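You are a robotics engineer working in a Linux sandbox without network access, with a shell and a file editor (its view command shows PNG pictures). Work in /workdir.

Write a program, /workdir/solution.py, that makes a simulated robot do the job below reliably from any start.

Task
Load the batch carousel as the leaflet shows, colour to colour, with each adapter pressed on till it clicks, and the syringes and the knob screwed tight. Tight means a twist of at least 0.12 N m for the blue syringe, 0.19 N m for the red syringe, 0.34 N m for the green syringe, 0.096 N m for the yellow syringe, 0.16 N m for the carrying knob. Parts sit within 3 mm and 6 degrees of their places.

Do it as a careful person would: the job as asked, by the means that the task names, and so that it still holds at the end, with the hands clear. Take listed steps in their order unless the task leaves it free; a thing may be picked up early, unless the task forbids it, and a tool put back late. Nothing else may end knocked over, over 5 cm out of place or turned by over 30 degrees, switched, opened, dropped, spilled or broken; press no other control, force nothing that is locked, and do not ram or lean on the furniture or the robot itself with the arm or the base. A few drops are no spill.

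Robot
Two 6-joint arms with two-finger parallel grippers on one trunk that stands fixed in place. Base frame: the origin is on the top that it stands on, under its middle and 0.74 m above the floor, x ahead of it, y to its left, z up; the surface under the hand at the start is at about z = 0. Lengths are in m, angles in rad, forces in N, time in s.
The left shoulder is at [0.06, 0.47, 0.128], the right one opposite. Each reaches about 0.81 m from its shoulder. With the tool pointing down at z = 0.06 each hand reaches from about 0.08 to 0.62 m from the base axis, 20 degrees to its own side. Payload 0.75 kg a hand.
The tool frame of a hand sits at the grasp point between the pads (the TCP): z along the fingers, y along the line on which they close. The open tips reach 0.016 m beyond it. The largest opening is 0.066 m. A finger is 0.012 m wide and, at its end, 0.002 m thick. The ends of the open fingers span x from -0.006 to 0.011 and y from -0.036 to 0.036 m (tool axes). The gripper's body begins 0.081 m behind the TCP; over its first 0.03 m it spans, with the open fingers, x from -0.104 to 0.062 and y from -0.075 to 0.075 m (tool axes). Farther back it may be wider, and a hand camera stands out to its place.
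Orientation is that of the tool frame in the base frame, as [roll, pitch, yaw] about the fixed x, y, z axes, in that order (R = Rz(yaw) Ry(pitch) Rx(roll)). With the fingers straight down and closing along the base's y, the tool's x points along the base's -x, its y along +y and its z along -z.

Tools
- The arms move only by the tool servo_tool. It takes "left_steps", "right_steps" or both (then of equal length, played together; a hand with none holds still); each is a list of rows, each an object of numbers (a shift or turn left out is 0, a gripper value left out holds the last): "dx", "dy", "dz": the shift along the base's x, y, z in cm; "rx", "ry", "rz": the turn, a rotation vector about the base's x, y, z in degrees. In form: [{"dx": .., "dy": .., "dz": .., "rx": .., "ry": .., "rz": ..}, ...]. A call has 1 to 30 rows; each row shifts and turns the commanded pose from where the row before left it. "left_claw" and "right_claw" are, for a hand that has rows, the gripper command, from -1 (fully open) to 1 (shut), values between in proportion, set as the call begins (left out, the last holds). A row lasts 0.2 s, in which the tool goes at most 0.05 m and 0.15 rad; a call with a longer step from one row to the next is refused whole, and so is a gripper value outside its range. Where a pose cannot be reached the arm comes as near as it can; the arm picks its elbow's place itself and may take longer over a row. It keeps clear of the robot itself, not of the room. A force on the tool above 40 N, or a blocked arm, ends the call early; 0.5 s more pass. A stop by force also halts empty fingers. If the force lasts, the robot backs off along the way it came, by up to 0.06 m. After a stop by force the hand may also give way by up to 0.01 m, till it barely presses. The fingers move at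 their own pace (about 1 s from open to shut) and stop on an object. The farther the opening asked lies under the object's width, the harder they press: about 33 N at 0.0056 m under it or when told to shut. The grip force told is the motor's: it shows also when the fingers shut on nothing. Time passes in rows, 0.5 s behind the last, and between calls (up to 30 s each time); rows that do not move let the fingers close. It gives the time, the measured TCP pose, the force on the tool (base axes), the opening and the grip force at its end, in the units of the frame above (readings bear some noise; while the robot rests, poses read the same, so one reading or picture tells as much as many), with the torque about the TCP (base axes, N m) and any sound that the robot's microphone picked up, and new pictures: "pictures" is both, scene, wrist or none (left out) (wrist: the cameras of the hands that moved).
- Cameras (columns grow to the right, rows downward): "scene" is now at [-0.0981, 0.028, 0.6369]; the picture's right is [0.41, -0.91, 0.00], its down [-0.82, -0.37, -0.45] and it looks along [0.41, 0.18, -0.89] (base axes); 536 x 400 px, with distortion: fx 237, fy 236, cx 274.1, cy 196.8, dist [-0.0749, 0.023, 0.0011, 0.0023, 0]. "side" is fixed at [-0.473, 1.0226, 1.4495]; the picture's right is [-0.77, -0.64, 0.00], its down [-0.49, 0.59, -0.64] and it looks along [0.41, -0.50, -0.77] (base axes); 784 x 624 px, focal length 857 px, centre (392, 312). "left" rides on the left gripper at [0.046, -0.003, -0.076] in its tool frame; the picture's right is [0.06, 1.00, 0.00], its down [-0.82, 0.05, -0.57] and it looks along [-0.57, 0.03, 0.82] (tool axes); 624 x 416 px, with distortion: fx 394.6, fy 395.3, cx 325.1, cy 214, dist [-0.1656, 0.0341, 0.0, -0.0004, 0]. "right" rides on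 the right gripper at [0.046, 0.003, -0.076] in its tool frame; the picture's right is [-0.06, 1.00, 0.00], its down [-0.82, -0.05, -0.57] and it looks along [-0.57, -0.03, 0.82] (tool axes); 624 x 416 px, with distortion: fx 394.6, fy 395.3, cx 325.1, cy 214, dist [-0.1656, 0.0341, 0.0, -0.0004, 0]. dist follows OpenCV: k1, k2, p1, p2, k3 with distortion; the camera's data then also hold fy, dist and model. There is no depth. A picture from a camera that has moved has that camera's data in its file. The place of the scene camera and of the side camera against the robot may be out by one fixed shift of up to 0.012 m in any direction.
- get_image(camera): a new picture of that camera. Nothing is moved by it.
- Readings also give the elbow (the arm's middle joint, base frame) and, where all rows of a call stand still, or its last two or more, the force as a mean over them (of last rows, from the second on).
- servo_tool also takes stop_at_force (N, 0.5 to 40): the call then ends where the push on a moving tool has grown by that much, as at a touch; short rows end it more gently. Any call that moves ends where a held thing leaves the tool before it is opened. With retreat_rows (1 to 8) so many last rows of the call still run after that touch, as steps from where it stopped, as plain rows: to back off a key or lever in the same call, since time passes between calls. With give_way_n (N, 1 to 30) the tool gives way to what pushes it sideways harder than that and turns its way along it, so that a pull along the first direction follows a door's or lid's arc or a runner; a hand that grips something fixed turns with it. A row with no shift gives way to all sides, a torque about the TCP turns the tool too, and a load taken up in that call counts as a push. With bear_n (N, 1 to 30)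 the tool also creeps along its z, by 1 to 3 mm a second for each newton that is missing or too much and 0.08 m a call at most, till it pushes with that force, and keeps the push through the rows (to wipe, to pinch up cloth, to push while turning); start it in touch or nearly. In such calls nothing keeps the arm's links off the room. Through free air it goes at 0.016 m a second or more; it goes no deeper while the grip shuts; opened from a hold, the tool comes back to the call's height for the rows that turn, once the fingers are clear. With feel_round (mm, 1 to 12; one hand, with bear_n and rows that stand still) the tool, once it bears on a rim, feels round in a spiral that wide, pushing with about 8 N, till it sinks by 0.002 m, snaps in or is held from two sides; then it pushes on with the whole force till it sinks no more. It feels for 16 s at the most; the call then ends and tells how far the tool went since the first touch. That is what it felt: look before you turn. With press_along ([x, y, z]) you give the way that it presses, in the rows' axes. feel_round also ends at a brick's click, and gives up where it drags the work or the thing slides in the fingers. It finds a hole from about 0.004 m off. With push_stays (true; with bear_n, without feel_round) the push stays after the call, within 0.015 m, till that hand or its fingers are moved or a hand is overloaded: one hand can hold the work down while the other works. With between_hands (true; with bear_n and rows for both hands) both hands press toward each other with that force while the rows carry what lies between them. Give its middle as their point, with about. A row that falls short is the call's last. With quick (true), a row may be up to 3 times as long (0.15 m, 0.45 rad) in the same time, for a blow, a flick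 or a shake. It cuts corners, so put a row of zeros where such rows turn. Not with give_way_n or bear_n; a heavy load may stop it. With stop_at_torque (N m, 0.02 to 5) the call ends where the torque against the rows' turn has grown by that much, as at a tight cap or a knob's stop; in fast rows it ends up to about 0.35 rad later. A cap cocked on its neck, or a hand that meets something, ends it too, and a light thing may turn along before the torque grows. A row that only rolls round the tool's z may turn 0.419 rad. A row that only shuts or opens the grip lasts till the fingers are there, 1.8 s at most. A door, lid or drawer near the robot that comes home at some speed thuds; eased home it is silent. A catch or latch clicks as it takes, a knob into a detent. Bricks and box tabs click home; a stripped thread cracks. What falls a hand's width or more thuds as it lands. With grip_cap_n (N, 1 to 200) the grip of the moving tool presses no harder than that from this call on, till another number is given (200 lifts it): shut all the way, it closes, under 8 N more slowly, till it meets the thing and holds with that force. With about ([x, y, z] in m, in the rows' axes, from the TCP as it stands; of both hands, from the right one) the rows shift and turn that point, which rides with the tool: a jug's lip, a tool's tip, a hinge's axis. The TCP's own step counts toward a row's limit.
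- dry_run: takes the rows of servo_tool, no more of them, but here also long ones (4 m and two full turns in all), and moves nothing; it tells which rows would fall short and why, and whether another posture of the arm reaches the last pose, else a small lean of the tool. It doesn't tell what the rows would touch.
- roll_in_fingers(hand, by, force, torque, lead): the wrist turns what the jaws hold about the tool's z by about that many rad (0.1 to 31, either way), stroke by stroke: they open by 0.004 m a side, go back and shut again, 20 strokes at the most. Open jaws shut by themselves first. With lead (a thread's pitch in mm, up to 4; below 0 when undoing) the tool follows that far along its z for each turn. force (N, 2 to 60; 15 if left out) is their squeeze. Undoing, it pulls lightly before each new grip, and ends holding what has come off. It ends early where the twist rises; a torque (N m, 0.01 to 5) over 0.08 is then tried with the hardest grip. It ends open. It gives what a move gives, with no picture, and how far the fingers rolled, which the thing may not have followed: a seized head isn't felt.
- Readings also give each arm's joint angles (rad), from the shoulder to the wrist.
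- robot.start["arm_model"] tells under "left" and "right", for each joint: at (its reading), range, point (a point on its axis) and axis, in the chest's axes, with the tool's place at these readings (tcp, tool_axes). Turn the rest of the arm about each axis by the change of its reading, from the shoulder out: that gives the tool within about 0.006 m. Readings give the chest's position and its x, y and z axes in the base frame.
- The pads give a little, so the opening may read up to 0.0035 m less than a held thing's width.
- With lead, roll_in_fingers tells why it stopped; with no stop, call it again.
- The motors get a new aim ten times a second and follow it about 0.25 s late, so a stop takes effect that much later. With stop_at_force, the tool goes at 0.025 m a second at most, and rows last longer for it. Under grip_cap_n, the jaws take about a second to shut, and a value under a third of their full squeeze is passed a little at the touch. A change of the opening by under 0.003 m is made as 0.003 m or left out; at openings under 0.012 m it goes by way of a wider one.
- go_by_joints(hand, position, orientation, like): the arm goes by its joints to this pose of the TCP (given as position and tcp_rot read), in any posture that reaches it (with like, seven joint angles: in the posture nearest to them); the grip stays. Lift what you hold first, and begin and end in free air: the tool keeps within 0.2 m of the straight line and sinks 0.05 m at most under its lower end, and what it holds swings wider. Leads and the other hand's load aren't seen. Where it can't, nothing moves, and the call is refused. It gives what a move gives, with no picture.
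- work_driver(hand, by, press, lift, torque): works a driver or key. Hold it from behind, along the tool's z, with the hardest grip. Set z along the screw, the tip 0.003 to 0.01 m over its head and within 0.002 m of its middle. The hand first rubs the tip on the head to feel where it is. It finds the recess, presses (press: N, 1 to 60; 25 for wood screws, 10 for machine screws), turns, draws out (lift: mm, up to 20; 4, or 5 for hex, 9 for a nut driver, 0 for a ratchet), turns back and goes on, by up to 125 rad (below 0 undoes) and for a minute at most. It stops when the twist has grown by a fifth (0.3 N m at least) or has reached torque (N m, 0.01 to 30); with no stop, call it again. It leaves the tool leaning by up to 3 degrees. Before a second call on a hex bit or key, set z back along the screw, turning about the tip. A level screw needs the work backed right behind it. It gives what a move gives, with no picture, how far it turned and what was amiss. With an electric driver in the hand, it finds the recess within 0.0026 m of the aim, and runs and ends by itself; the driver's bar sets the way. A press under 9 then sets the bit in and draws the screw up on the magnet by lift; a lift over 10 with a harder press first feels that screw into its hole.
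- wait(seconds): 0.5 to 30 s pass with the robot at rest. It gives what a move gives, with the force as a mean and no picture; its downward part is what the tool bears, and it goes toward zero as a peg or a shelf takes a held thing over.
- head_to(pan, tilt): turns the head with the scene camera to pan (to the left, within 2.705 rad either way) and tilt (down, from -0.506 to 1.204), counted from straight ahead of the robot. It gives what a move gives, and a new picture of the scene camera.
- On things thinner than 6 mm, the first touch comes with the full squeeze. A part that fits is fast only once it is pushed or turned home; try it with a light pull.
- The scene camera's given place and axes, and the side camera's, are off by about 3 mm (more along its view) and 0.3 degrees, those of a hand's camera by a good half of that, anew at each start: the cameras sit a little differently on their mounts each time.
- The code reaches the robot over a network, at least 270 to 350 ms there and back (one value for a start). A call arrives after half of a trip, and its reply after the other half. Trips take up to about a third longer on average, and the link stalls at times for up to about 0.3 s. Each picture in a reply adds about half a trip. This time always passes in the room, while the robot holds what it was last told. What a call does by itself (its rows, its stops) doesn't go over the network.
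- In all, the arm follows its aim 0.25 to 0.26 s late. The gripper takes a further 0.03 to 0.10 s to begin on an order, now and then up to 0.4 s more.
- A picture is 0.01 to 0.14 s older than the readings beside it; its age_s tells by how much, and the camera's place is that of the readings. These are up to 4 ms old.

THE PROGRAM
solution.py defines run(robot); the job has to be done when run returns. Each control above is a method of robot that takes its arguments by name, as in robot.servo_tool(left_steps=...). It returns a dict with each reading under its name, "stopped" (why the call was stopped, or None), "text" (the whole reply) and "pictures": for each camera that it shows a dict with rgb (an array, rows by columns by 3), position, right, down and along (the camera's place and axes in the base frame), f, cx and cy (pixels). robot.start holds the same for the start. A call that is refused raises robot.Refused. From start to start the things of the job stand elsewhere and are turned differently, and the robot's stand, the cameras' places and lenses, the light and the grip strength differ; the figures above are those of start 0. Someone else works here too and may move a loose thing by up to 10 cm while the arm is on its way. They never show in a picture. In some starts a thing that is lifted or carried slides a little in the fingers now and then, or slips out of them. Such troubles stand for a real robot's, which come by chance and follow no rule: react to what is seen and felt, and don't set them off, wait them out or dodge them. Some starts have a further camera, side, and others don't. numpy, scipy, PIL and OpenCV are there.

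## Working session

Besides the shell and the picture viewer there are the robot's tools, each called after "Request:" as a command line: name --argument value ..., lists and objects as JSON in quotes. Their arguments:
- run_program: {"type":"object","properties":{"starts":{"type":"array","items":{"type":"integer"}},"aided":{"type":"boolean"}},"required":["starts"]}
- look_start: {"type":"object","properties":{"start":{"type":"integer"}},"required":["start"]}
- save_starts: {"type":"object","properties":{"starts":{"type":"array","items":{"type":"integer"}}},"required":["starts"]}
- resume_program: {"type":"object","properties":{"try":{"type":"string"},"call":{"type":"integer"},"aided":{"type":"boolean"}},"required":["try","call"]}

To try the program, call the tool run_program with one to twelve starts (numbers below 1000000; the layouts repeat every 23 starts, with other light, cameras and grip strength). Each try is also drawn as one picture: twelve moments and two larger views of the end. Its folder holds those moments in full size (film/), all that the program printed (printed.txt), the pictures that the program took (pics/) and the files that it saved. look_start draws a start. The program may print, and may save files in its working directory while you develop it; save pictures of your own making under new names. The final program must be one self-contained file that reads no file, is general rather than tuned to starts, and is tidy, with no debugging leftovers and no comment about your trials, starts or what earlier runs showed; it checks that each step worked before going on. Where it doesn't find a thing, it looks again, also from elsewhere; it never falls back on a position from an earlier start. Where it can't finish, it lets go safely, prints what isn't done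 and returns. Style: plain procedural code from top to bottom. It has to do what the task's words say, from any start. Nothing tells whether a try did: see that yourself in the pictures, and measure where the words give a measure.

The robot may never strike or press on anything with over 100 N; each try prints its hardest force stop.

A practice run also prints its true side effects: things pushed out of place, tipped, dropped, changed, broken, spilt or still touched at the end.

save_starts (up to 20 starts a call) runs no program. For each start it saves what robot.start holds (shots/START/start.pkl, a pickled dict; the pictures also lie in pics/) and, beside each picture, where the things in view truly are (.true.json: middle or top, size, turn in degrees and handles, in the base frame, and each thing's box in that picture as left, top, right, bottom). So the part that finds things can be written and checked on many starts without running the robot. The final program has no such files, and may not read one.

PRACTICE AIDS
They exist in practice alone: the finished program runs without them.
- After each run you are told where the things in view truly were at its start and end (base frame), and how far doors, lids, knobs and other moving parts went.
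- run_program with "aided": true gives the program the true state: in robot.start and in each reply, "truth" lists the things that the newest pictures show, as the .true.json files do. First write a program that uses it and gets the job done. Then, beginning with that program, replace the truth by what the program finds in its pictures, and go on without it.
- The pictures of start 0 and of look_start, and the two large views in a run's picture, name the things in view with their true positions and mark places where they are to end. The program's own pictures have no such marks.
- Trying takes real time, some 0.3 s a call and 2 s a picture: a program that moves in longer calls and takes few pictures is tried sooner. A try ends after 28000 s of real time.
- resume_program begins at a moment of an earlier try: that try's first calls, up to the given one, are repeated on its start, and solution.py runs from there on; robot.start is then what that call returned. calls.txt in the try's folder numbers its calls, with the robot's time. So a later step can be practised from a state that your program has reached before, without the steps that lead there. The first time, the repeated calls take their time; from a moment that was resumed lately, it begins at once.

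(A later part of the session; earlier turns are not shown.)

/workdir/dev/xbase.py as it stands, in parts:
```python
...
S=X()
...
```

```bash
cd /workdir; cat > dev/a1.py <<'E'
import pickle,sys,numpy as np
from scipy.spatial.transform import Rotation as Ro
np.set_printoptions(precision=1,suppress=True,linewidth=200)
L=pickle.load(open(sys.argv[1],'rb'))
p0=None
for i,(n,tag,k,r) in enumerate(L[1:79]):
    p=np.array(r['left_position']);R=Ro.from_euler('xyz',r['left_tcp_rot'])
    if p0 is None: p0,R0=p,R;q0=np.array(r['left_joint angles'])
    st=k.get('left_steps',[{}])[0]
    print(i+1,tag,r['time'],[round(v,2) for v in st.values()],(p-p0)*1000,np.degrees((R*R0.inv()).as_rotvec()),r['left_contact_force'],r['left_ft_torque'],((np.array(r['left_joint angles'])-q0)*1000).astype(int)[[0,1,3,4,5,6]])
print(L[5][3].keys())
print(L[7][3]['text'])
E
python3 dev/a1.py runs/005_start2/log.pkl
```

```text
1 a 3.1 [-0.48, -2.2, -1.64, -0.02, -0.05, -3.01] [0. 0. 0.] [0. 0. 0.] [0.6, 0.2, 3.4] [0.1, 0.27, 0.06] [0 0 0 0 0 0]
2 zero 4.3 [0.0, 0.0, 0.0, 0.0, 0.0, 0.0] [-0.1  0.  -0.2] [0. 0. 0.] [-0.4, 0.2, 4.0] [0.12, 0.23, 0.02] [ 0  0  0 -1  0  0]
3 zero 5.3 [0.0, 0.0, 0.0, 0.0, 0.0, 0.0] [-0.1  0.  -0.4] [0. 0. 0.] [-0.5, 0.6, 2.8] [0.1, 0.24, 0.05] [ 0  2  0 -1  0  0]
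4 zero 6.3 [0.0, 0.0, 0.0, 0.0, 0.0, 0.0] [-0.1  0.  -0.5] [ 0.  0. -0.] [-0.8, 1.2, 3.7] [0.09, 0.2, 0.04] [ 0  2  2 -1  0  0]
5 wait 9.1 [] [-0.2 -0.2 -0.9] [ 0.1 -0.   0. ] [0.0, 1.1, 2.6] [0.06, 0.2, 0.03] [ 1  2  2 -1  0  0]
6 ax0 10.1 [0.1, 0.0, 0.0, 0.0, 0.0, 0.0] [-0.2 -0.3 -1. ] [ 0.1 -0.  -0.2] [-2.3, 2.4, 2.2] [0.09, 0.2, 0.01] [ 1  2  2 -1  0 -2]
7 ax0 11.1 [0.1, 0.0, 0.0, 0.0, 0.0, 0.0] [ 1.   0.7 -2. ] [ 0.2  0.1 -0.3] [-3.9, 4.6, 0.2] [0.12, 0.26, 0.01] [-2  5  2 -1  0 -5]
8 ax0 12.3 [0.1, 0.0, 0.0, 0.0, 0.0, 0.0] [ 1.7  0.8 -2.8] [ 0.3  0.3 -0.3] [-7.0, 6.2, -1.3] [0.02, 0.11, 0.04] [-6  9  0 -1  0 -9]
9 ax0 13.2 [0.1, 0.0, 0.0, 0.0, 0.0, 0.0] [ 2.6  1.6 -2.9] [ 0.3  0.3 -0.3] [-6.4, 7.4, -3.8] [-0.1, -0.03, 0.05] [ -9   9   0  -1   0 -12]
10 ax0 14.4 [0.1, 0.0, 0.0, 0.0, 0.0, 0.0] [ 4.5  1.9 -2.2] [ 0.2  0.1 -0.3] [-7.2, 6.4, -3.5] [-0.23, -0.17, 0.02] [-13  11  -3  -1   0 -16]
11 ax0 15.3 [0.1, 0.0, 0.0, 0.0, 0.0, 0.0] [ 5.   1.3 -3. ] [ 0.2  0.2 -0.3] [-7.7, 7.3, -3.3] [-0.14, -0.06, -0.01] [-13  13  -7  -1   0 -16]
12 ax0 16.5 [0.1, 0.0, 0.0, 0.0, 0.0, 0.0] [ 5.9  1.9 -3.1] [ 0.4  0.2 -0.3] [-7.2, 6.9, -2.7] [-0.08, -0.04, 0.03] [-16  16  -8  -1   0 -19]
13 ax0 17.4 [0.1, 0.0, 0.0, 0.0, 0.0, 0.0] [ 7.2  1.  -2.6] [ 0.2  0.2 -0.3] [-7.7, 6.7, -3.9] [-0.21, -0.12, 0.05] [-16  19 -14  -1   0 -21]
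14 ax0 18.6 [-0.1, 0.0, 0.0, 0.0, 0.0, 0.0] [ 7.4  1.  -2.5] [ 0.2  0.2 -0.3] [-3.8, 4.4, -3.3] [-0.3, -0.18, 0.03] [-16  19 -14  -1   0 -21]
15 ax0 19.6 [-0.1, 0.0, 0.0, 0.0, 0.0, 0.0] [ 7.4  1.  -2.4] [ 0.2  0.2 -0.3] [-1.5, 1.7, 0.1] [-0.04, 0.04, 0.04] [-18  19 -15  -1   0 -21]
16 ax0 20.7 [-0.1, 0.0, 0.0, 0.0, 0.0, 0.0] [ 7.4  0.9 -2.5] [ 0.2  0.2 -0.3] [0.5, 0.3, 1.4] [-0.01, 0.01, 0.02] [-16  19 -14  -1   0 -21]
17 ax0 21.7 [-0.1, 0.0, 0.0, 0.0, 0.0, 0.0] [ 7.3  1.  -2.5] [ 0.2  0.2 -0.3] [3.1, -2.6, 2.2] [0.0, 0.07, 0.01] [-16  19 -14  -1   0 -21]
18 ax0 22.8 [-0.1, 0.0, 0.0, 0.0, 0.0, 0.0] [ 6.8  0.7 -2.7] [ 0.2  0.2 -0.3] [5.0, -5.4, 3.1] [0.06, 0.16, 0.02] [-14  19 -14  -1   0 -19]
19 ax0 23.8 [-0.1, 0.0, 0.0, 0.0, 0.0, 0.0] [ 5.1  0.9 -4.4] [ 0.5  0.4 -0.5] [7.1, -6.6, 1.8] [0.17, 0.2, 0.0] [-11  19  -7  -1   0 -16]
20 ax0 25.0 [-0.1, 0.0, 0.0, 0.0, 0.0, 0.0] [ 4.6  0.6 -4.5] [ 0.5  0.4 -0.3] [7.1, -6.7, 1.5] [0.09, 0.19, 0.01] [ -9  19  -7  -1   0 -14]
21 ax0 26.0 [-0.1, 0.0, 0.0, 0.0, 0.0, 0.0] [ 3.8  1.6 -5.7] [ 0.6  0.6 -0.3] [8.6, -7.0, 2.0] [0.11, 0.21, -0.02] [ -9  19  -3  -1   0 -14]
22 ax1 27.1 [0.0, 0.1, 0.0, 0.0, 0.0, 0.0] [ 3.   1.4 -6.4] [ 0.7  0.6 -0.3] [9.3, -9.3, 2.1] [0.18, 0.24, -0.01] [ -9  18   0  -1   0 -12]
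23 ax1 28.1 [0.0, 0.1, 0.0, 0.0, 0.0, 0.0] [ 2.9  1.5 -6.4] [ 0.7  0.6 -0.3] [9.0, -8.9, 1.8] [0.12, 0.16, 0.04] [ -9  18   0  -1   0 -12]
24 ax1 29.2 [0.0, 0.1, 0.0, 0.0, 0.0, 0.0] [ 2.2  2.6 -6.2] [ 0.7  0.6 -0.3] [8.2, -9.7, 1.6] [0.14, 0.18, 0.03] [ -9  13   4  -1   0 -12]
25 ax1 30.2 [0.0, 0.1, 0.0, 0.0, 0.0, 0.0] [ 2.8  3.7 -5.9] [ 0.7  0.6 -0.3] [9.3, -8.7, 2.1] [0.1, 0.16, 0.01] [-13  12   4  -1   0 -16]
26 ax1 31.4 [0.0, 0.1, 0.0, 0.0, 0.0, 0.0] [ 2.7  4.3 -5.4] [ 0.6  0.6 -0.3] [9.1, -9.6, 1.7] [0.07, 0.12, 0.03] [-13   9   6  -1   0 -18]
27 ax1 32.4 [0.0, 0.1, 0.0, 0.0, 0.0, 0.0] [ 2.6  4.4 -5.4] [ 0.6  0.6 -0.3] [8.6, -8.3, 1.7] [0.09, 0.08, 0.04] [-13   9   8  -1   0 -18]
28 ax1 33.5 [0.0, 0.1, 0.0, 0.0, 0.0, 0.0] [ 3.3  5.4 -4.9] [ 0.6  0.5 -0.3] [9.1, -8.3, 1.3] [-0.01, 0.01, 0.01] [-18   6   8  -1   0 -21]
29 ax1 34.5 [0.0, 0.1, 0.0, 0.0, 0.0, 0.0] [ 3.1  6.7 -4.7] [ 0.6  0.5 -0.3] [8.5, -9.0, 0.6] [0.01, 0.03, 0.01] [-18   4  12  -1  -2 -23]
30 ax1 35.6 [0.0, -0.1, 0.0, 0.0, 0.0, 0.0] [ 3.   6.9 -4.7] [ 0.6  0.5 -0.3] [6.5, -7.5, 1.9] [0.08, 0.13, 0.01] [-18   4  12  -1  -2 -23]
31 ax1 36.6 [0.0, -0.1, 0.0, 0.0, 0.0, 0.0] [ 2.9  7.  -4.7] [ 0.6  0.5 -0.3] [5.7, -6.7, 0.6] [0.03, 0.12, -0.01] [-18   4  14  -1  -2 -23]
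32 ax1 37.7 [0.0, -0.1, 0.0, 0.0, 0.0, 0.0] [ 2.8  7.  -4.7] [ 0.6  0.5 -0.3] [3.4, -2.9, -0.7] [0.05, 0.04, 0.02] [-18   4  14  -1  -2 -23]
33 ax1 38.7 [0.0, -0.1, 0.0, 0.0, 0.0, 0.0] [ 2.4  6.6 -4.7] [ 0.6  0.5 -0.3] [0.6, -0.2, -2.6] [-0.02, 0.03, -0.03] [-18   2  14  -1  -2 -21]
34 ax1 39.9 [0.0, -0.1, 0.0, 0.0, 0.0, 0.0] [ 2.   6.1 -4.6] [ 0.6  0.5 -0.3] [2.1, -1.1, 0.6] [0.08, 0.2, -0.03] [-16   2  14  -1  -2 -19]
35 ax1 40.8 [0.0, -0.1, 0.0, 0.0, 0.0, 0.0] [ 1.1  5.4 -4.4] [ 0.6  0.5 -0.4] [-1.6, 1.5, -1.1] [0.09, 0.13, 0.01] [-13   2  12  -1  -2 -16]
36 ax1 42.0 [0.0, -0.1, 0.0, 0.0, 0.0, 0.0] [ 1.1  4.3 -3.9] [ 0.5  0.4 -0.3] [-5.1, 6.1, -3.5] [-0.02, 0.01, 0.0] [-11   2  10  -1  -2 -14]
37 ax1 43.0 [0.0, -0.1, 0.0, 0.0, 0.0, 0.0] [ 1.   3.8 -3.6] [ 0.4  0.3 -0.3] [-6.3, 6.6, -3.7] [0.04, 0.1, 0.0] [ -9   2  10  -1   0 -12]
38 ax2 44.1 [0.0, 0.0, 0.1, 0.0, 0.0, 0.0] [ 1.3  3.5 -3.3] [ 0.4  0.2 -0.3] [-5.4, 6.5, -4.4] [-0.18, -0.17, 0.0] [ -9   2   8  -1  -2 -12]
39 ax2 45.1 [0.0, 0.0, 0.1, 0.0, 0.0, 0.0] [ 1.7  3.2 -2.5] [ 0.4  0.2 -0.3] [-4.9, 6.6, -3.4] [-0.21, -0.2, -0.02] [ -9   2   6  -1   0 -12]
40 ax2 46.2 [0.0, 0.0, 0.1, 0.0, 0.0, 0.0] [ 1.   2.4 -1.6] [ 0.4  0.3 -0.4] [-4.3, 5.9, -3.8] [-0.24, -0.21, -0.02] [ -6   2   4  -1   4 -11]
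41 ax2 47.2 [0.0, 0.0, 0.1, 0.0, 0.0, 0.0] [ 0.7  2.6 -1.4] [ 0.5  0.4 -0.5] [-4.0, 5.0, -4.2] [-0.24, -0.19, 0.02] [ -6   4   2  -1   6 -11]
42 ax2 48.4 [0.0, 0.0, 0.1, 0.0, 0.0, 0.0] [ 0.8  2.5 -1.2] [ 0.5  0.4 -0.5] [-3.2, 4.3, -4.1] [-0.22, -0.16, -0.02] [ -6   4   2  -1   8 -11]
43 ax2 49.3 [0.0, 0.0, 0.1, 0.0, 0.0, 0.0] [1.1 1.9 0.8] [ 0.4  0.3 -0.4] [-5.1, 4.9, -4.6] [-0.2, -0.16, 0.0] [ -6   4  -5  -1  12 -11]
44 ax2 50.5 [0.0, 0.0, 0.1, 0.0, 0.0, 0.0] [1.  2.3 1.4] [ 0.6  0.3 -0.4] [-3.2, 4.4, -4.5] [-0.21, -0.17, -0.03] [ -6   4  -8  -1  16 -11]
45 ax2 51.5 [0.0, 0.0, 0.1, 0.0, 0.0, 0.0] [1.2 2.  2.4] [ 0.6  0.3 -0.4] [-5.0, 3.4, -5.5] [-0.24, -0.22, 0.05] [ -6   4 -12  -1  20 -11]
46 ax2 52.6 [0.0, 0.0, -0.1, 0.0, 0.0, 0.0] [1.3 1.9 2.7] [ 0.6  0.3 -0.4] [-3.9, 3.7, -2.5] [-0.03, -0.02, -0.01] [ -6   4 -12  -1  22 -11]
47 ax2 53.6 [0.0, 0.0, -0.1, 0.0, 0.0, 0.0] [1.4 1.9 2.8] [ 0.4  0.3 -0.5] [-1.0, 2.4, -0.7] [0.13, 0.19, -0.03] [ -6   4 -12  -1  22 -11]
48 ax2 54.8 [0.0, 0.0, -0.1, 0.0, 0.0, 0.0] [1.7 1.5 2.9] [ 0.3  0.2 -0.5] [-0.9, 0.5, 0.9] [0.2, 0.23, -0.01] [ -6   4 -14  -1  18 -11]
49 ax2 55.8 [0.0, 0.0, -0.1, 0.0, 0.0, 0.0] [2.1 0.9 2.9] [ 0.2  0.1 -0.4] [1.0, -2.4, 2.7] [0.22, 0.24, -0.01] [ -6   4 -14  -1  14 -11]
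50 ax2 56.9 [0.0, 0.0, -0.1, 0.0, 0.0, 0.0] [2.5 0.4 2.7] [ 0.1 -0.1 -0.4] [3.5, -3.8, 4.0] [0.2, 0.2, 0.04] [ -6   4 -12  -1  12 -11]
51 ax2 57.9 [0.0, 0.0, -0.1, 0.0, 0.0, 0.0] [2.7 0.5 2. ] [ 0.1 -0.1 -0.4] [3.2, -2.7, 4.0] [0.23, 0.22, -0.01] [ -6   4 -10  -1   8 -11]
52 ax2 59.1 [0.0, 0.0, -0.1, 0.0, 0.0, 0.0] [2.5 0.6 1.5] [ 0.1 -0.1 -0.4] [2.6, -2.5, 5.6] [0.21, 0.23, -0.01] [ -6   4  -8  -1   6 -11]
53 ax2 60.1 [0.0, 0.0, -0.1, 0.0, 0.0, 0.0] [2.3 0.9 0. ] [ 0.  -0.2 -0.4] [2.0, -1.4, 4.7] [0.18, 0.23, -0.02] [ -6   4  -3  -1   0 -11]
54 rot0 61.2 [0.0, 0.0, 0.0, 1.0, 0.0, 0.0] [ 1.1  2.4 -0.8] [ 0.9 -0.  -0.3] [-3.8, 4.5, -2.3] [-0.29, -0.14, -0.01] [  0   5  -3 -12  10  -2]
55 rot0 62.2 [0.0, 0.0, 0.0, 1.0, 0.0, 0.0] [ 0.8  3.4 -2.1] [ 1.8  0.2 -0.4] [-6.7, 7.5, -3.8] [-0.29, -0.12, -0.02] [  3  12  -7 -20  22   2]
56 rot0 63.4 [0.0, 0.0, 0.0, 1.0, 0.0, 0.0] [ 0.5  3.2 -2.2] [ 2.9  0.5 -0.3] [-6.5, 7.6, -4.0] [-0.25, -0.11, -0.01] [  7  23 -19 -28  41  11]
57 rot0 64.4 [0.0, 0.0, 0.0, 1.0, 0.0, 0.0] [ 0.3  2.4 -2.4] [ 3.8  0.2 -0.3] [-7.7, 8.0, -3.4] [-0.3, -0.13, 0.04] [ 16  30 -26 -43  49  23]
58 rot0 65.5 [0.0, 0.0, 0.0, -1.0, 0.0, 0.0] [ 1.1  1.7 -2.9] [ 3.8  0.1 -0.3] [-1.9, 1.2, -0.2] [0.29, 0.15, 0.04] [ 16  32 -28 -43  46  23]
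59 rot0 66.5 [0.0, 0.0, 0.0, -1.0, 0.0, 0.0] [ 1.8 -0.3 -3. ] [ 2.8  0.3 -0.3] [4.6, -5.5, 1.6] [0.27, 0.13, 0.01] [ 11  32 -28 -31  35  14]
60 rot0 67.6 [0.0, 0.0, 0.0, -1.0, 0.0, 0.0] [ 2.9 -0.3 -4.9] [ 2.1  0.6 -0.2] [7.8, -8.7, 2.0] [0.32, 0.13, -0.01] [  5  32 -22 -17  24   4]
61 rot0 68.6 [0.0, 0.0, 0.0, -1.0, 0.0, 0.0] [ 2.5 -0.9 -6.7] [ 1.1  0.5 -0.3] [8.4, -9.5, 2.4] [0.3, 0.14, -0.01] [ 0 24 -7 -6  2 -1]
62 rot1 69.8 [0.0, 0.0, 0.0, 0.0, 1.0, 0.0] [ 2.6  0.5 -6.6] [ 0.5  1.3 -0.3] [2.8, -3.7, -3.0] [-0.13, -0.31, 0.02] [-13  24  -7   9   6 -18]
63 rot1 70.8 [0.0, 0.0, 0.0, 0.0, 1.0, 0.0] [ 0.4  2.1 -6.3] [ 0.6  2.4 -0.2] [-3.0, 3.2, -4.7] [-0.14, -0.26, -0.02] [-18  24  -7  23  20 -26]
64 rot1 71.9 [0.0, 0.0, 0.0, 0.0, 1.0, 0.0] [ 0.6  1.8 -2.9] [ 0.1  3.1 -0.3] [-7.0, 6.7, -3.4] [-0.08, -0.28, -0.02] [-27  24 -19  37  35 -37]
65 rot1 72.9 [0.0, 0.0, 0.0, 0.0, 1.0, 0.0] [ 0.1  1.4 -3.5] [ 0.2  4.  -0.4] [-7.6, 6.7, -3.8] [-0.13, -0.32, 0.01] [-28  32 -26  46  48 -42]
66 rot1 74.0 [0.0, 0.0, 0.0, 0.0, -1.0, 0.0] [ 0.8  2.1 -3.4] [ 0.4  3.7 -0.4] [-3.0, 2.3, -1.4] [0.13, 0.29, 0.03] [-28  32 -26  40  46 -42]
67 rot1 75.0 [0.0, 0.0, 0.0, 0.0, -1.0, 0.0] [ 3.3  0.6 -3.5] [ 0.2  2.7 -0.4] [5.9, -5.9, 2.7] [0.14, 0.31, 0.02] [-25  32 -26  32  32 -37]
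68 rot1 76.1 [0.0, 0.0, 0.0, 0.0, -1.0, 0.0] [ 3.4  0.2 -6.1] [ 0.5  1.7 -0.2] [8.8, -7.8, 1.7] [0.17, 0.27, -0.01] [-16  30 -15  16  14 -21]
69 rot1 77.1 [0.0, 0.0, 0.0, 0.0, -1.0, 0.0] [ 2.8 -0.2 -6.1] [ 0.6  1.1 -0.2] [9.1, -9.0, 2.0] [0.15, 0.2, 0.01] [ -9  24  -8   5   6 -12]
70 rot2 78.3 [0.0, 0.0, 0.0, 0.0, 0.0, 1.0] [ 3.1  0.2 -6.2] [0.6 0.8 0.7] [9.1, -8.5, 1.5] [0.13, 0.29, -0.01] [-7 23 -5  2  2  4]
71 rot2 79.2 [0.0, 0.0, 0.0, 0.0, 0.0, 1.0] [ 3.3  0.2 -6.3] [0.6 0.6 1.8] [9.5, -9.4, 2.2] [0.14, 0.3, 0.04] [-7 21 -5  2  0 23]
72 rot2 80.4 [0.0, 0.0, 0.0, 0.0, 0.0, 1.0] [ 2.8  0.9 -6.1] [0.5 0.6 2.7] [9.5, -9.0, 1.8] [0.15, 0.27, -0.01] [-7 18  0  0 -2 41]
73 rot2 81.4 [0.0, 0.0, 0.0, 0.0, 0.0, 1.0] [ 1.9  1.7 -5.9] [0.7 0.7 3.7] [1.3, -1.6, -3.6] [-0.2, -0.24, -0.02] [-7 18  0  0  0 56]
74 rot2 82.5 [0.0, 0.0, 0.0, 0.0, 0.0, -1.0] [ 2.2  1.7 -5.8] [0.8 0.6 3. ] [5.9, -5.3, 0.3] [0.15, 0.3, 0.06] [-7 18  0 -1  0 46]
75 rot2 83.5 [0.0, 0.0, 0.0, 0.0, 0.0, -1.0] [ 1.9  1.4 -5.8] [0.6 0.7 2.1] [4.7, -3.8, -2.4] [0.12, -0.01, 0.02] [-7 16  0  0  0 30]
76 rot2 84.8 [0.0, 0.0, 0.0, 0.0, 0.0, -1.0] [ 2.9  1.  -5.8] [0.5 0.5 1.1] [2.8, -2.4, -1.7] [-0.14, -0.11, 0.03] [-7 16  0 -1 -2 14]
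77 rot2 85.7 [0.0, 0.0, 0.0, 0.0, 0.0, -1.0] [ 2.1  0.8 -5.7] [0.5 0.6 0.1] [4.2, -5.4, 2.2] [0.28, 0.14, -0.01] [-7 16  0  2  0 -5]
78 view 90.3 [-0.05, 0.11, -0.29, -0.04, 0.0, -5.64] [ -6.3  17.5 -48.7] [ -1.4   1.4 -90.4] [5.2, -5.2, 2.2] [0.25, 0.22, 0.01] [  -37     9   161    26  -147 -1624]
dict_keys(['stopped', 'text', 'time', 'left_position', 'left_tcp_rot', 'left_contact_force', 'left_mean force', 'left_ft_torque', 'left_width', 'left_grasp_force', 'left_joint angles', 'left_elbow', 'right_position', 'right_tcp_rot', 'right_contact_force', 'right_mean force', 'right_ft_torque', 'right_width', 'right_grasp_force', 'right_joint angles', 'right_elbow', 'chest position', 'chest axes', 'head pan, tilt', 'truth', 'pictures'])
time: 11.1
left_position: [0.3084, 0.2143, 0.1595]
left_tcp_rot: [3.138, 0.0, 2.616]
left_contact_force: [-3.9, 4.6, 0.2]
left_ft_torque: [0.12, 0.26, 0.01]
left_width: 0.066
left_grasp_force: 0.0
left_joint angles: [0.803, 0.017, 0.0, 1.782, -0.003, 1.346, 0.278]
left_elbow: [0.1048, 0.424, 0.4269]
right_position: [0.3954, -0.4697, 0.2029]
right_tcp_rot: [-3.138, -0.014, -3.141]
right_contact_force: [1.2, 0.0, 0.8]
right_ft_torque: [0.07, 0.14, 0.02]
right_width: 0.066
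right_grasp_force: 0.1
right_joint angles: [0.003, -0.066, 0.0, 1.731, -0.003, 1.491, 0.002]
right_elbow: [0.0989, -0.4699, 0.4309]
left joints allow a turn about the tool's z of: [3.316, -2.793]
chest position: [-0.0, -0.0002, 0.1281]
chest axes: [[1.0, 0.0, 0.0], [0.0, 1.0, 0.0], [0.0, 0.0, 1.0]]
head pan, tilt: [0.291, 0.97]
```

```bash
cd /workdir; cat > dev/lg.py <<'E'
import pickle,sys,cv2,numpy as np
# usage: lg.py log out cols scale cam idx...
L=pickle.load(open(sys.argv[1],'rb'));out=sys.argv[2];cols=int(sys.argv[3]);sc=float(sys.argv[4]);cams=sys.argv[5].split(',')
idx=[]
for a in sys.argv[6:]:
    if '-' in a: x,y=a.split('-'); idx+=range(int(x),min(int(y)+1,len(L)))
    else: idx.append(int(a))
ims=[]
for i in idx:
    for cam in cams:
        p=L[i][3].get('pictures',{}).get(cam)
        if p is None: continue
        im=cv2.resize(p['rgb'][:,:,::-1],None,fx=sc,fy=sc,interpolation=cv2.INTER_CUBIC if sc>1 else cv2.INTER_AREA).copy()
        cv2.putText(im,f'{i} {L[i][1]}',(3,14),0,0.5,(0,255,255),1); ims.append(im)
H=max(i.shape[0] for i in ims);W=max(i.shape[1] for i in ims)
ims=[np.pad(i,((0,H-i.shape[0]),(0,W-i.shape[1]),(0,0))) for i in ims]
while len(ims)%cols: ims.append(ims[0]*0)
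cv2.imwrite(out,np.vstack([np.hstack(ims[r:r+cols]) for r in range(0,len(ims),cols)]))
E
python3 dev/lg.py runs/005_start25/log.pkl v/g.png 5 0.55 left 78-102; python3 - <<'E'
import pickle
L=pickle.load(open('/workdir/runs/005_start25/log.pkl','rb'))
for i in range(96,103): print(i,L[i][2].get('left_claw'),L[i][3]['left_width'],L[i][3]['left_grasp_force'])
E
```

```text
96 None 0.066 0.1
97 -0.5 0.05 0.1
98 0 0.033 0.0
99 0.25 0.025 0.1
100 0.5 0.017 0.0
101 0.75 0.008 0.1
102 1 0.0 25.8
```

View /workdir/v/g.png

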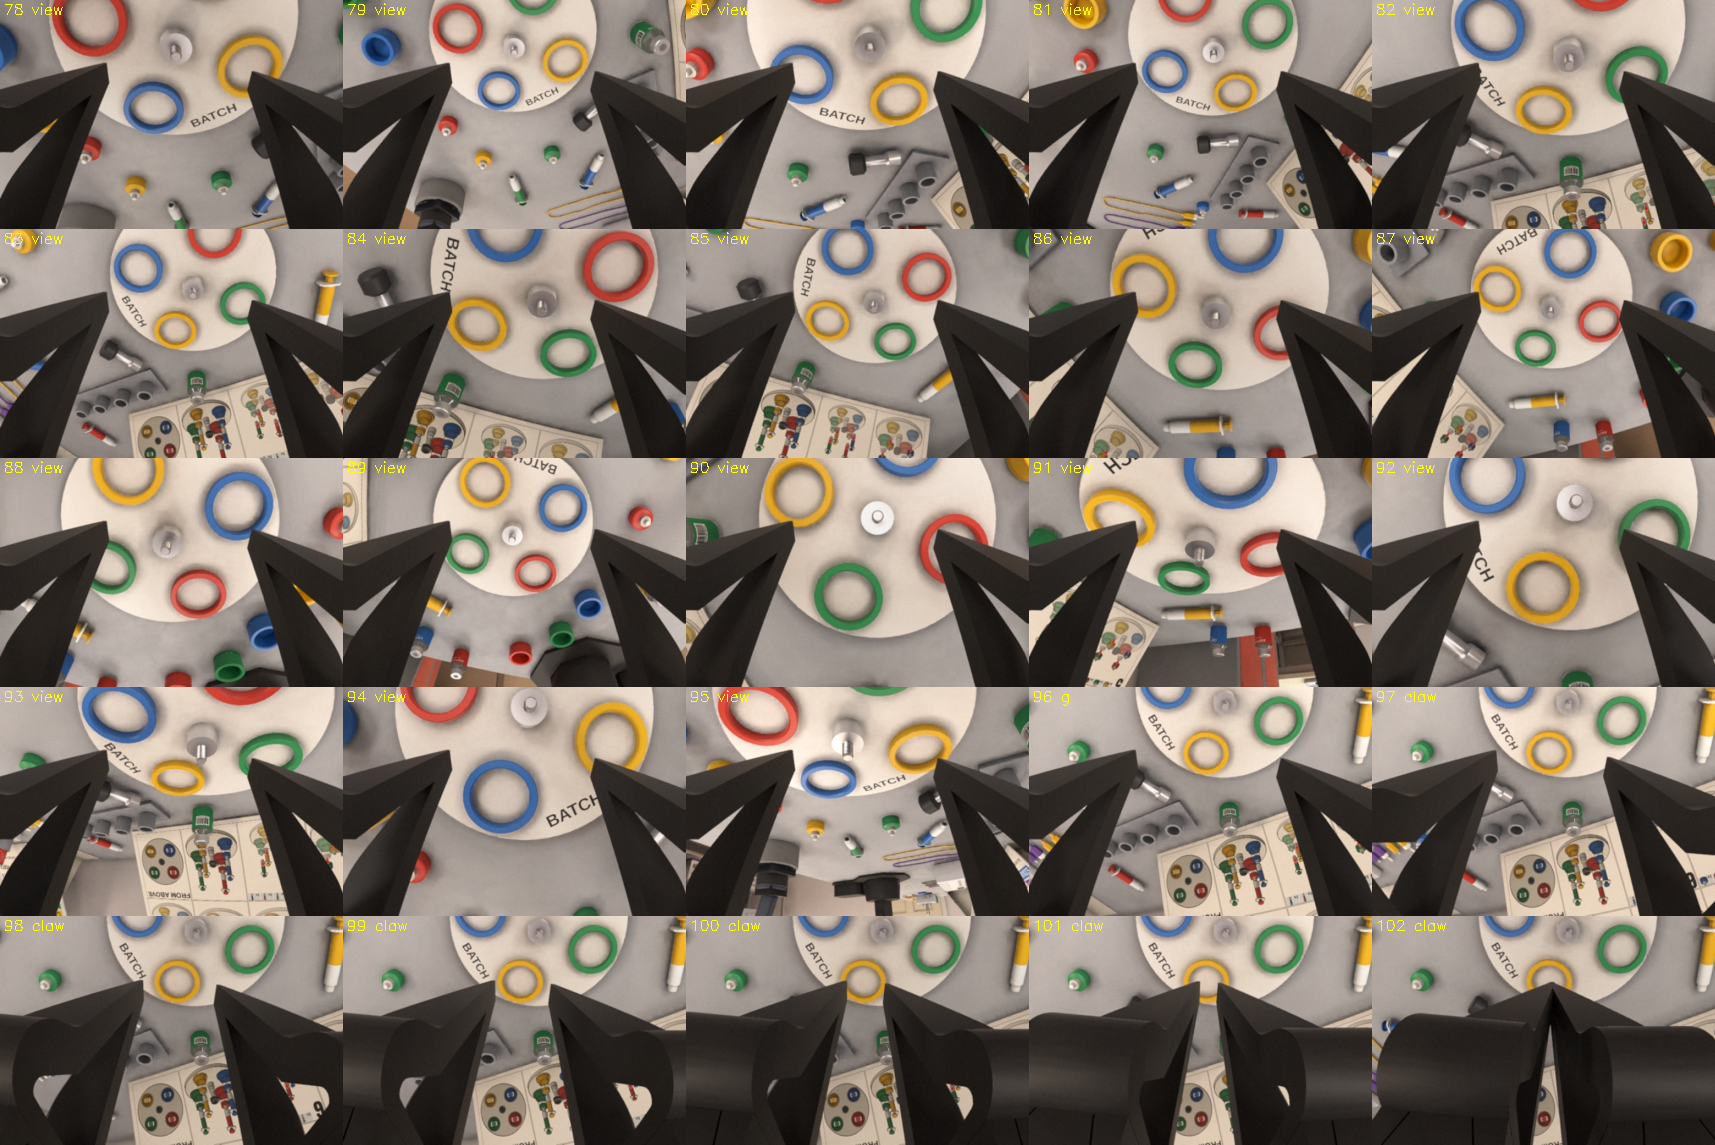

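```bash
cd /workdir; python3 - <<'E'
import pickle,cv2,numpy as np
np.set_printoptions(linewidth=220)
out=[]
for s in (2,25):
    L=pickle.load(open(f'runs/005_start{s}/log.pkl','rb'))
    im=L[82][3]['pictures']['left']['rgb']
    c=im[150:250,210:350].astype(float)
    y=c.mean(2); ch=(c[...,0]+c[...,1])/2-c[...,2]
    t=[cv2.resize(x,None,fx=4,fy=4,interpolation=cv2.INTER_NEAREST) for x in (c[...,::-1],np.dstack([y]*3),np.dstack([np.clip(ch*1.5,0,255)]*3))]
    out.append(np.hstack(t))
    print(im[200,240:285].T)
cv2.imwrite('v/a.png',np.vstack(out).astype(np.uint8))
E
```

```text
[[239 241 240 237 236 236 238 237 238 233 231 231 228 222 218 214 211 210 205 201 200 205 215 235 241 241 242 242 240 242 244 207 192 191 162 152 144 136 132 133 138 139 144 156 164]
 [227 228 227 225 223 222 224 225 223 218 216 215 213 206 203 198 195 195 190 186 183 181 177 185 186 185 186 186 184 186 187 152 139 145 121 116 117 118 119 123 129 130 134 143 150]
 [213 213 212 210 209 210 211 211 209 204 203 202 199 192 189 184 180 180 176 172 166 147 106  73  49  41  44  43  42  45  51  24  22  45  45  59  74  92 105 113 120 120 125 135 141]]
[[225 226 224 220 220 217 220 219 218 215 211 210 206 200 195 188 186 182 180 181 190 207 217 222 225 229 228 226 223 219 207 193 180 162 145 134 128 131 134 140 145 152 158 166 173]
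 [208 208 207 204 204 200 202 201 200 196 192 189 186 181 175 168 168 164 159 156 157 164 165 166 166 170 170 167 164 161 150 140 133 124 115 110 112 118 119 125 131 138 144 150 155]
 [189 188 187 184 184 183 183 181 180 177 173 170 168 163 157 151 150 148 141 132 112  87  58  39  33  37  36  34  33  33  28  31  45  57  72  86  97 105 107 114 118 124 130 136 140]]
```

View /workdir/v/a.png

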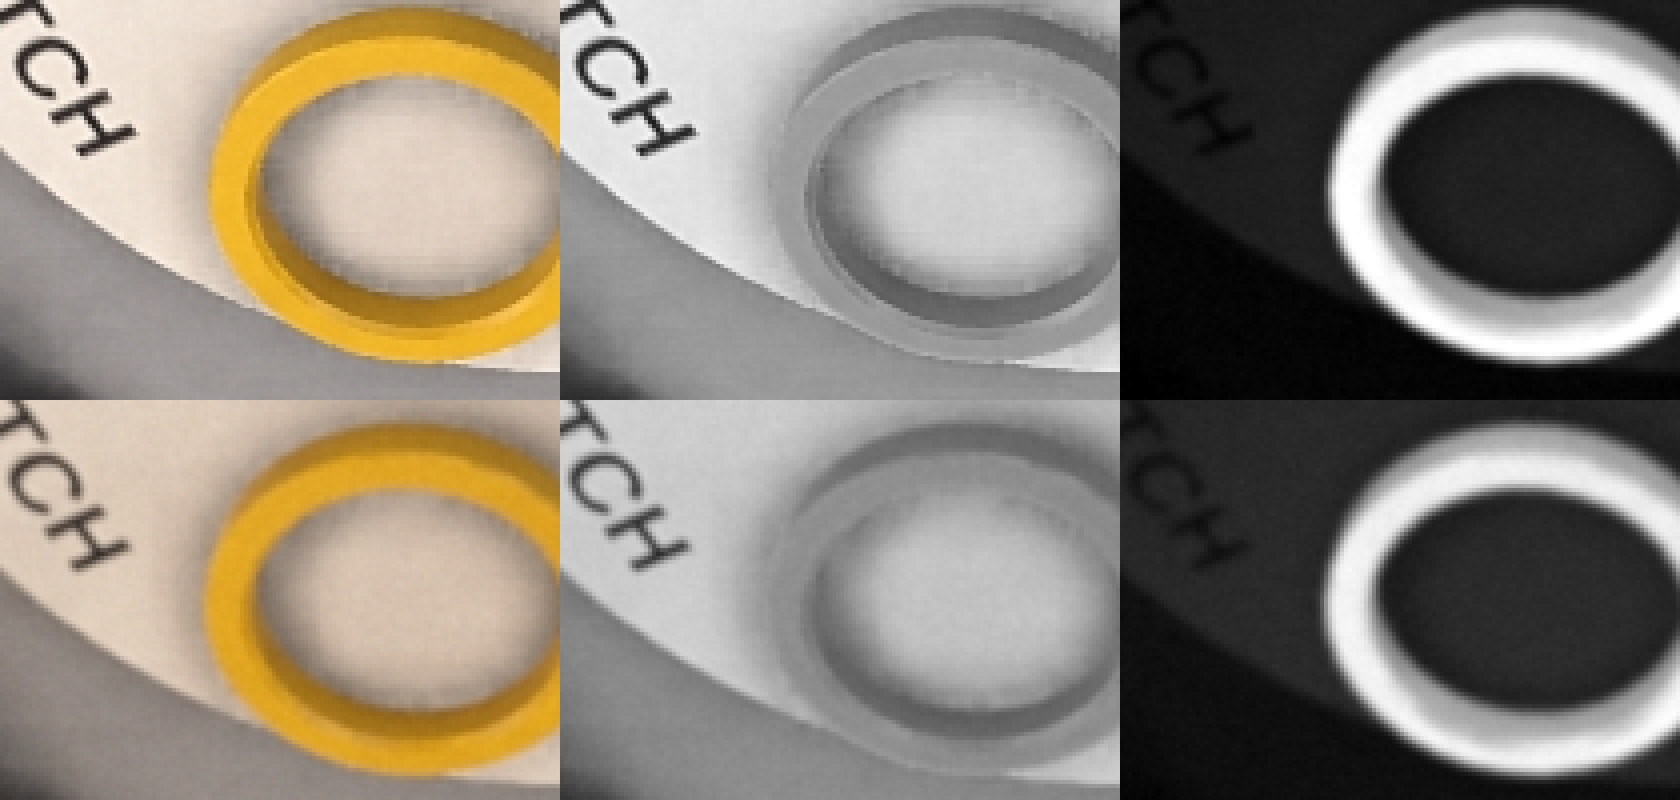

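```bash
cd /workdir; cat > dev/vis0.py <<'E'
import numpy as np, cv2
from scipy.spatial.transform import Rotation as Ro

def frame(R=None,p=(0,0,0)):
    T=np.eye(4)
    if R is not None: T[:3,:3]=R
    T[:3,3]=p
    return T
def rot(w): return cv2.Rodrigues(np.array(w,float))[0]
def rotvec(R): return Ro.from_matrix(R).as_rotvec()
def inv(T): return frame(T[:3,:3].T,-T[:3,:3].T@T[:3,3])
def app(T,P): return np.asarray(P)@T[:3,:3].T+T[:3,3]
def unit(v): v=np.asarray(v,float); return v/np.linalg.norm(v,axis=-1,keepdims=True)

RED,GREEN,BLUE,YELLOW,TABLE,PLATE,WHITE,METAL,GLASS,BLACK=range(10)
REF=np.array([[200,45,40],[35,140,75],[40,95,180],[225,170,35],[150,150,150],[230,230,230],[215,215,215],[160,160,160],[120,120,120],[40,40,40]],float)
CHROMA=REF-REF.mean(1,keepdims=True)

def make_view(pic,hand=True):
    rgb=pic['rgb'].astype(np.float32)
    lum=rgb.mean(2)
    sat=(rgb.max(2)-rgb.min(2))/(lum+1)
    grey=(lum>80)&(rgb.max(2)<245)&(sat<0.3)
    cast=np.median((rgb/(lum[...,None]+1e-3))[grey][::7],axis=0) if grey.sum()>500 else np.ones(3)
    img=cv2.GaussianBlur(rgb/cast.astype(np.float32),(0,0),0.7)
    v=dict(img=img,f=np.array([pic['f'],pic.get('fy',pic['f'])]),c=np.array([pic['cx'],pic['cy']]),
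           dist=np.array(pic.get('dist',np.zeros(5)),float))
    U,_,Vt=np.linalg.svd(np.column_stack([pic['right'],pic['down'],pic['along']]))
    v['read']=frame(U@Vt,pic['position'])
    dark=(img.max(2)<75).astype(np.uint8)
    n,lab=cv2.connectedComponents(cv2.morphologyEx(dark,cv2.MORPH_OPEN,np.ones((3,3))))
    ids=np.unique(np.r_[lab[-1],lab[200:,0],lab[200:,-1]]); ids=ids[ids>0]
    v['free']=cv2.distanceTransform((~np.isin(lab,ids)).astype(np.uint8) if hand else np.ones_like(dark),cv2.DIST_L2,3)
    return v
PP=-0.5
def project(v,P):
    x=P[...,:2]/np.maximum(P[...,2:],1e-3)
    k1,k2,p1,p2,k3=v['dist']
    r2=np.minimum((x**2).sum(-1,keepdims=True),2.5)
    a,b=x[...,:1],x[...,1:]
    d=x*(1+r2*(k1+r2*(k2+r2*k3)))+np.concatenate([2*p1*a*b+p2*(r2+2*a*a),p1*(r2+2*b*b)+2*p2*a*b],-1)
    return d*v['f']+v['c']+PP
def rays(v,px):
    px=np.asarray(px,float); x=(px-v['c']-PP)/v['f']; one=np.ones(px.shape[:-1]+(1,))
    for _ in range(12):
        x=x+(px-project(v,np.concatenate([x,one],-1)))/v['f']
    return np.concatenate([x,one],-1)
def solid(*pts):
    a=np.array(pts,float)
    return dict(rz=a[:,:2]/1000,mat=a[:-1,2].astype(int))
def cast_rays(D,bodies):
    best=np.full(len(D),np.inf); mat=np.full(len(D),TABLE); who=np.full(len(D),-1)
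    for k,(s,T) in enumerate(bodies):
        o=-T[:3,:3].T@T[:3,3]; d=D@T[:3,:3]
        rz=s['rz']; mid=np.array([0,0,(rz[:,1].max()+rz[:,1].min())/2]); rad2=(rz[:,0]**2+(rz[:,1]-mid[2])**2).max()
        oo=o-mid; idx=np.nonzero((oo@oo-(d@oo)**2/(d*d).sum(1))<rad2*1.01)[0]
        if not len(idx): continue
        d=d[idx]
        r0,z0,r1,z1=rz[:-1,0],rz[:-1,1],rz[1:,0],rz[1:,1]
        flat=np.abs(z1-z0)<1e-7
        kk=(r1-r0)/np.where(flat,1,z1-z0)
        a=r0+kk*(o[2]-z0); b=kk*d[:,2:]
        A=(d[:,:2]**2).sum(1,keepdims=True)-b*b; B=(d[:,:2]@o[:2])[:,None]-a*b; C=o[:2]@o[:2]-a*a
        with np.errstate(all='ignore'):
            sq=np.sqrt(B*B-A*C)
            t=np.stack([(-B-sq)/A,(-B+sq)/A]); z=o[2]+t*d[:,2:]
            t=np.where((t>0)&(z>=np.minimum(z0,z1))&(z<=np.maximum(z0,z1)),t,np.inf).min(0)
            tf=(z0-o[2])/d[:,2:]; rf=np.hypot(o[0]+tf*d[:,:1],o[1]+tf*d[:,1:2])
            tf=np.where((tf>0)&(rf>=np.minimum(r0,r1))&(rf<=np.maximum(r0,r1)),tf,np.inf)
        t=np.where(flat,tf,t); j=t.argmin(1); t=t[np.arange(len(t)),j]
        w=t<best[idx]; i=idx[w]; best[i]=t[w]; mat[i]=s['mat'][j[w]]; who[i]=k*100+j[w]
    return best,mat,who
def outline(v,s,T,gap=3.0):
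    """(segment, share, angle) of candidate edge points and their tangents"""
    rz=s['rz']; o=-T[:3,:3].T@T[:3,3]; out=[]
    for i,(r,z) in enumerate(rz):
        scale=v['f'][0]/max(np.linalg.norm(o-[0,0,z]),0.03)/gap
        if r>0 and not (i==len(rz)-1 and np.allclose(rz[0],rz[-1])):
            a=np.linspace(0,2*np.pi,int(np.clip(6.28*r*scale,12,160)),endpoint=False)
            out.append(np.column_stack([a*0+i,a,-np.sin(a),np.cos(a),a*0]))
        if i+1<len(rz):
            dr,dz=rz[i+1]-rz[i]
            if abs(dz)<1e-6: continue
            c=(dz*r-dr*(z-o[2]))/(dz*max(np.hypot(o[0],o[1]),1e-6))
            if abs(c)<1:
                n=max(1,int(np.hypot(dr,dz)*scale)); u=i+(np.arange(n)+.5)/n
                for a in np.arctan2(o[1],o[0])+np.arccos(c)*np.array([1,-1]):
                    out.append(np.column_stack([u,u*0+a,np.tile(unit([dr*np.cos(a),dr*np.sin(a),dz]),(n,1))]))
    out=np.vstack(out)
    return out[:,:2],out[:,2:]
def points(s,ua):
    k=np.arange(len(s['rz'])); r=np.interp(ua[:,0],k,s['rz'][:,0]); z=np.interp(ua[:,0],k,s['rz'][:,1])
    return np.column_stack([r*np.cos(ua[:,1]),r*np.sin(ua[:,1]),z])
def edges(v,bodies,use=None,gap=3.0,crease=False):
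    H,W=v['img'].shape[:2]; parts=[]
    for k in (range(len(bodies)) if use is None else use):
        s,T=bodies[k]; ua,tan=outline(v,s,T,gap); P=app(T,points(s,ua))
        parts.append(np.column_stack([np.full(len(P),k),ua,P,tan@T[:3,:3].T]))
    a=np.vstack(parts); P=a[:,3:6]; px=project(v,P)
    ok=(P[:,2]>0.02)&(px[:,0]>3)&(px[:,0]<W-4)&(px[:,1]>3)&(px[:,1]<H-4)
    a=a[ok];P=P[ok];px=px[ok]
    t=project(v,P+1e-4*a[:,6:9])-px; n=unit(np.column_stack([t[:,1],-t[:,0]])+1e-12)
    D=P/P[:,2:]; P2=P+1e-4*a[:,6:9]; t=P2/P2[:,2:]-D; N=unit(np.column_stack([t[:,1],-t[:,0],t[:,0]*0])+1e-15)/v['f'][0]
    z,m,who=cast_rays(np.vstack([D+o*N for o in (-.05,.05,-2.5,2.5)]),bodies); m=m.reshape(4,-1); z=z.reshape(4,-1); who=who.reshape(4,-1)
    seen=np.minimum(z[0],z[1])>P[:,2]-0.003
    ok=seen&(m[0]!=m[1])&(m[0]==m[2])&(m[1]==m[3])
    if crease: ok|=seen&(who[0]!=who[1])&(m[0]==m[1])&(who[0]==who[2])&(who[1]==who[3])
    return dict(k=a[ok,0].astype(int),ua=a[ok,1:3],px=px[ok],n=n[ok],m0=m[0][ok],m1=m[1][ok])
def contrast(m0,m1):
    w=CHROMA[m1]-CHROMA[m0]; size=np.linalg.norm(w,axis=1,keepdims=True); tinted=size[:,0]>1
    step=REF[m1,0]-REF[m0,0]
    w=np.where(tinted[:,None],w/np.maximum(size,1),np.where(step<0,-1,1)[:,None]*np.ones(3)/3)
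    return w,tinted|((np.abs(step)>50)&(m0!=METAL)&(m1!=METAL)&(m0!=GLASS)&(m1!=GLASS))
def sample(img,px):
    px=px.astype(np.float32); sh=px.shape[:-1]
    if px.ndim==2: px=px[None]
    return cv2.remap(img,px[...,0],px[...,1],cv2.INTER_LINEAR,borderMode=cv2.BORDER_REPLICATE).reshape(sh+img.shape[2:])
def measure(v,e,reach):
    s=np.arange(-reach-1.5,reach+1.6,0.5)
    px=e['px'][:,None]+s[None,:,None]*e['n'][:,None]
    w,signed=contrast(e['m0'],e['m1'])
    prof=(sample(v['img'],px)*w[:,None]).sum(2)
    g=(prof[:,4:]-prof[:,:-4])/2; s=s[2:-2]
    g=np.where(signed[:,None],g,np.abs(g))
    free=sample(v['free'],px)[:,2:-2]
    peak=(g[:,1:-1]>=g[:,:-2])&(g[:,1:-1]>g[:,2:])&(free[:,1:-1]>4)
    sc=np.where(peak,g[:,1:-1],0)*np.exp(-.5*(s[1:-1]/(reach*.8))**2)
    j=sc.argmax(1)+1; i=np.arange(len(j))
    a,b,c=g[i,j-1],g[i,j],g[i,j+1]
    off=s[j]+0.5*np.clip(.5*(a-c)/np.minimum(a-2*b+c,-1e-6),-1,1)
    ok=(sc.max(1)>3)
    return e['px']+off[:,None]*e['n'],np.where(ok,np.minimum(b/12,1),0)
def draw(v,e,sc=2,im=None,col=None):
    if im is None: im=cv2.resize(np.clip(v['img'],0,255).astype(np.uint8)[:,:,::-1],None,fx=sc,fy=sc,interpolation=cv2.INTER_CUBIC).copy()
    for p in e['px']:
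        cv2.circle(im,(int(((p[0]+.5)*sc-.5)*16),int(((p[1]+.5)*sc-.5)*16)),12,col or (255,0,255),-1,cv2.LINE_AA,4)
    return im
def fit(v,scene,x,sig,use=None,reaches=(10,6,3,2),x0=None,gap=3.0,crease=False):
    x=np.array(x,float); x0=x.copy() if x0 is None else x0
    for reach in reaches:
        e=edges(v,scene(x),use,gap,crease)
        if len(e['k'])<5: return x,0,None,e
        q,w=measure(v,e,reach)
        def res(x):
            B=scene(x); P=np.zeros((len(q),3))
            for k in np.unique(e['k']):
                m=e['k']==k; P[m]=app(B[k][1],points(B[k][0],e['ua'][m]))
            return ((project(v,P)-q)*e['n']).sum(1)
        r=res(x); J=np.column_stack([(res(x+d)-r) for d in np.diag(sig*1e-3)])*1e3
        dx=np.zeros(len(x))
        for it in range(6):
            rr=r+J@dx; c=max(0.6,reach/3*0.8**it); ww=w/(1+(rr/c)**2)**2
            H=J.T@(J*ww[:,None])+np.eye(len(x))
            dx=-np.linalg.solve(H,J.T@(ww*r)+(x-x0)/sig)
        x=x+dx*sig
    rr=r+J@dx; free=sample(v['free'],e['px'])>4
    e['q']=q;e['w']=ww;e['r']=rr
    return x,((np.abs(rr)<1)&(w>0)&free).sum()/max(free.sum(),1),np.linalg.inv(H)*np.outer(sig,sig),e
def shift(v,e,reach):
    """image shift at which the edges match best"""
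    w,signed=contrast(e['m0'],e['m1'])
    best=np.zeros(2)
    for st,R in ((3,reach),(1,3)):
        g=np.arange(-R,R+1,st); S=np.stack(np.meshgrid(g,g),-1).reshape(-1,2)+best
        px=e['px'][None]+S[:,None]; h=st*.5+1
        d=((sample(v['img'],px+h*e['n'])-sample(v['img'],px-h*e['n']))*w).sum(2)
        d=np.clip(np.where(signed,d,np.abs(d)*.3),-40,40)*(sample(v['free'],px)>3)
        sc=d.mean(1); best=S[sc.argmax()]
    return best,sc.max()
E
cat > dev/a2.py <<'E'
import sys,pickle; sys.path.insert(0,'dev')
from vis0 import *
np.set_printoptions(precision=2,suppress=True,linewidth=200)
def carousel(g):
    h,R,ri,ro,hr,pr,ph,sr,sh=g
    plate=solid((0,0,PLATE),(100,0,METAL),(100,h-.6,PLATE),(99.4,h,PLATE),(0,h,PLATE))
    post=solid((pr,h,METAL),(pr,ph,METAL),(sr,ph,METAL),(sr,sh,METAL),(0,sh,METAL))
    B=[(plate,frame()),(post,frame())]
    for c,a in ((BLUE,225),(RED,135),(GREEN,45),(YELLOW,315)):
        a=np.radians(a)
        B.append((solid((ro,h,c),(ro,h+hr,c),(ri+1,h+hr,c),(ri,h+hr-1,c),(ri,h,c)),frame(None,[R/1000*np.cos(a),R/1000*np.sin(a),0])))
    return B
if __name__=='__main__':
  L=pickle.load(open('runs/005_start2/log.pkl','rb'))
  g=[12,60,21.5,27.5,7,12,34,4,48]
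  B=carousel(g); ims=[]
  for i in (79,82,85,91):
    v=make_view(L[i][3]['pictures']['left'])
    T=inv(v['read'])@frame(None,[0.291,0.214,0])
    e=edges(v,[(s,T@t) for s,t in B]); ims.append(draw(v,e,1.3))
  cv2.imwrite('v/a.png',np.vstack([np.hstack(ims[:2]),np.hstack(ims[2:])]))
E
python3 dev/a2.py
```

```text
(no output)
```

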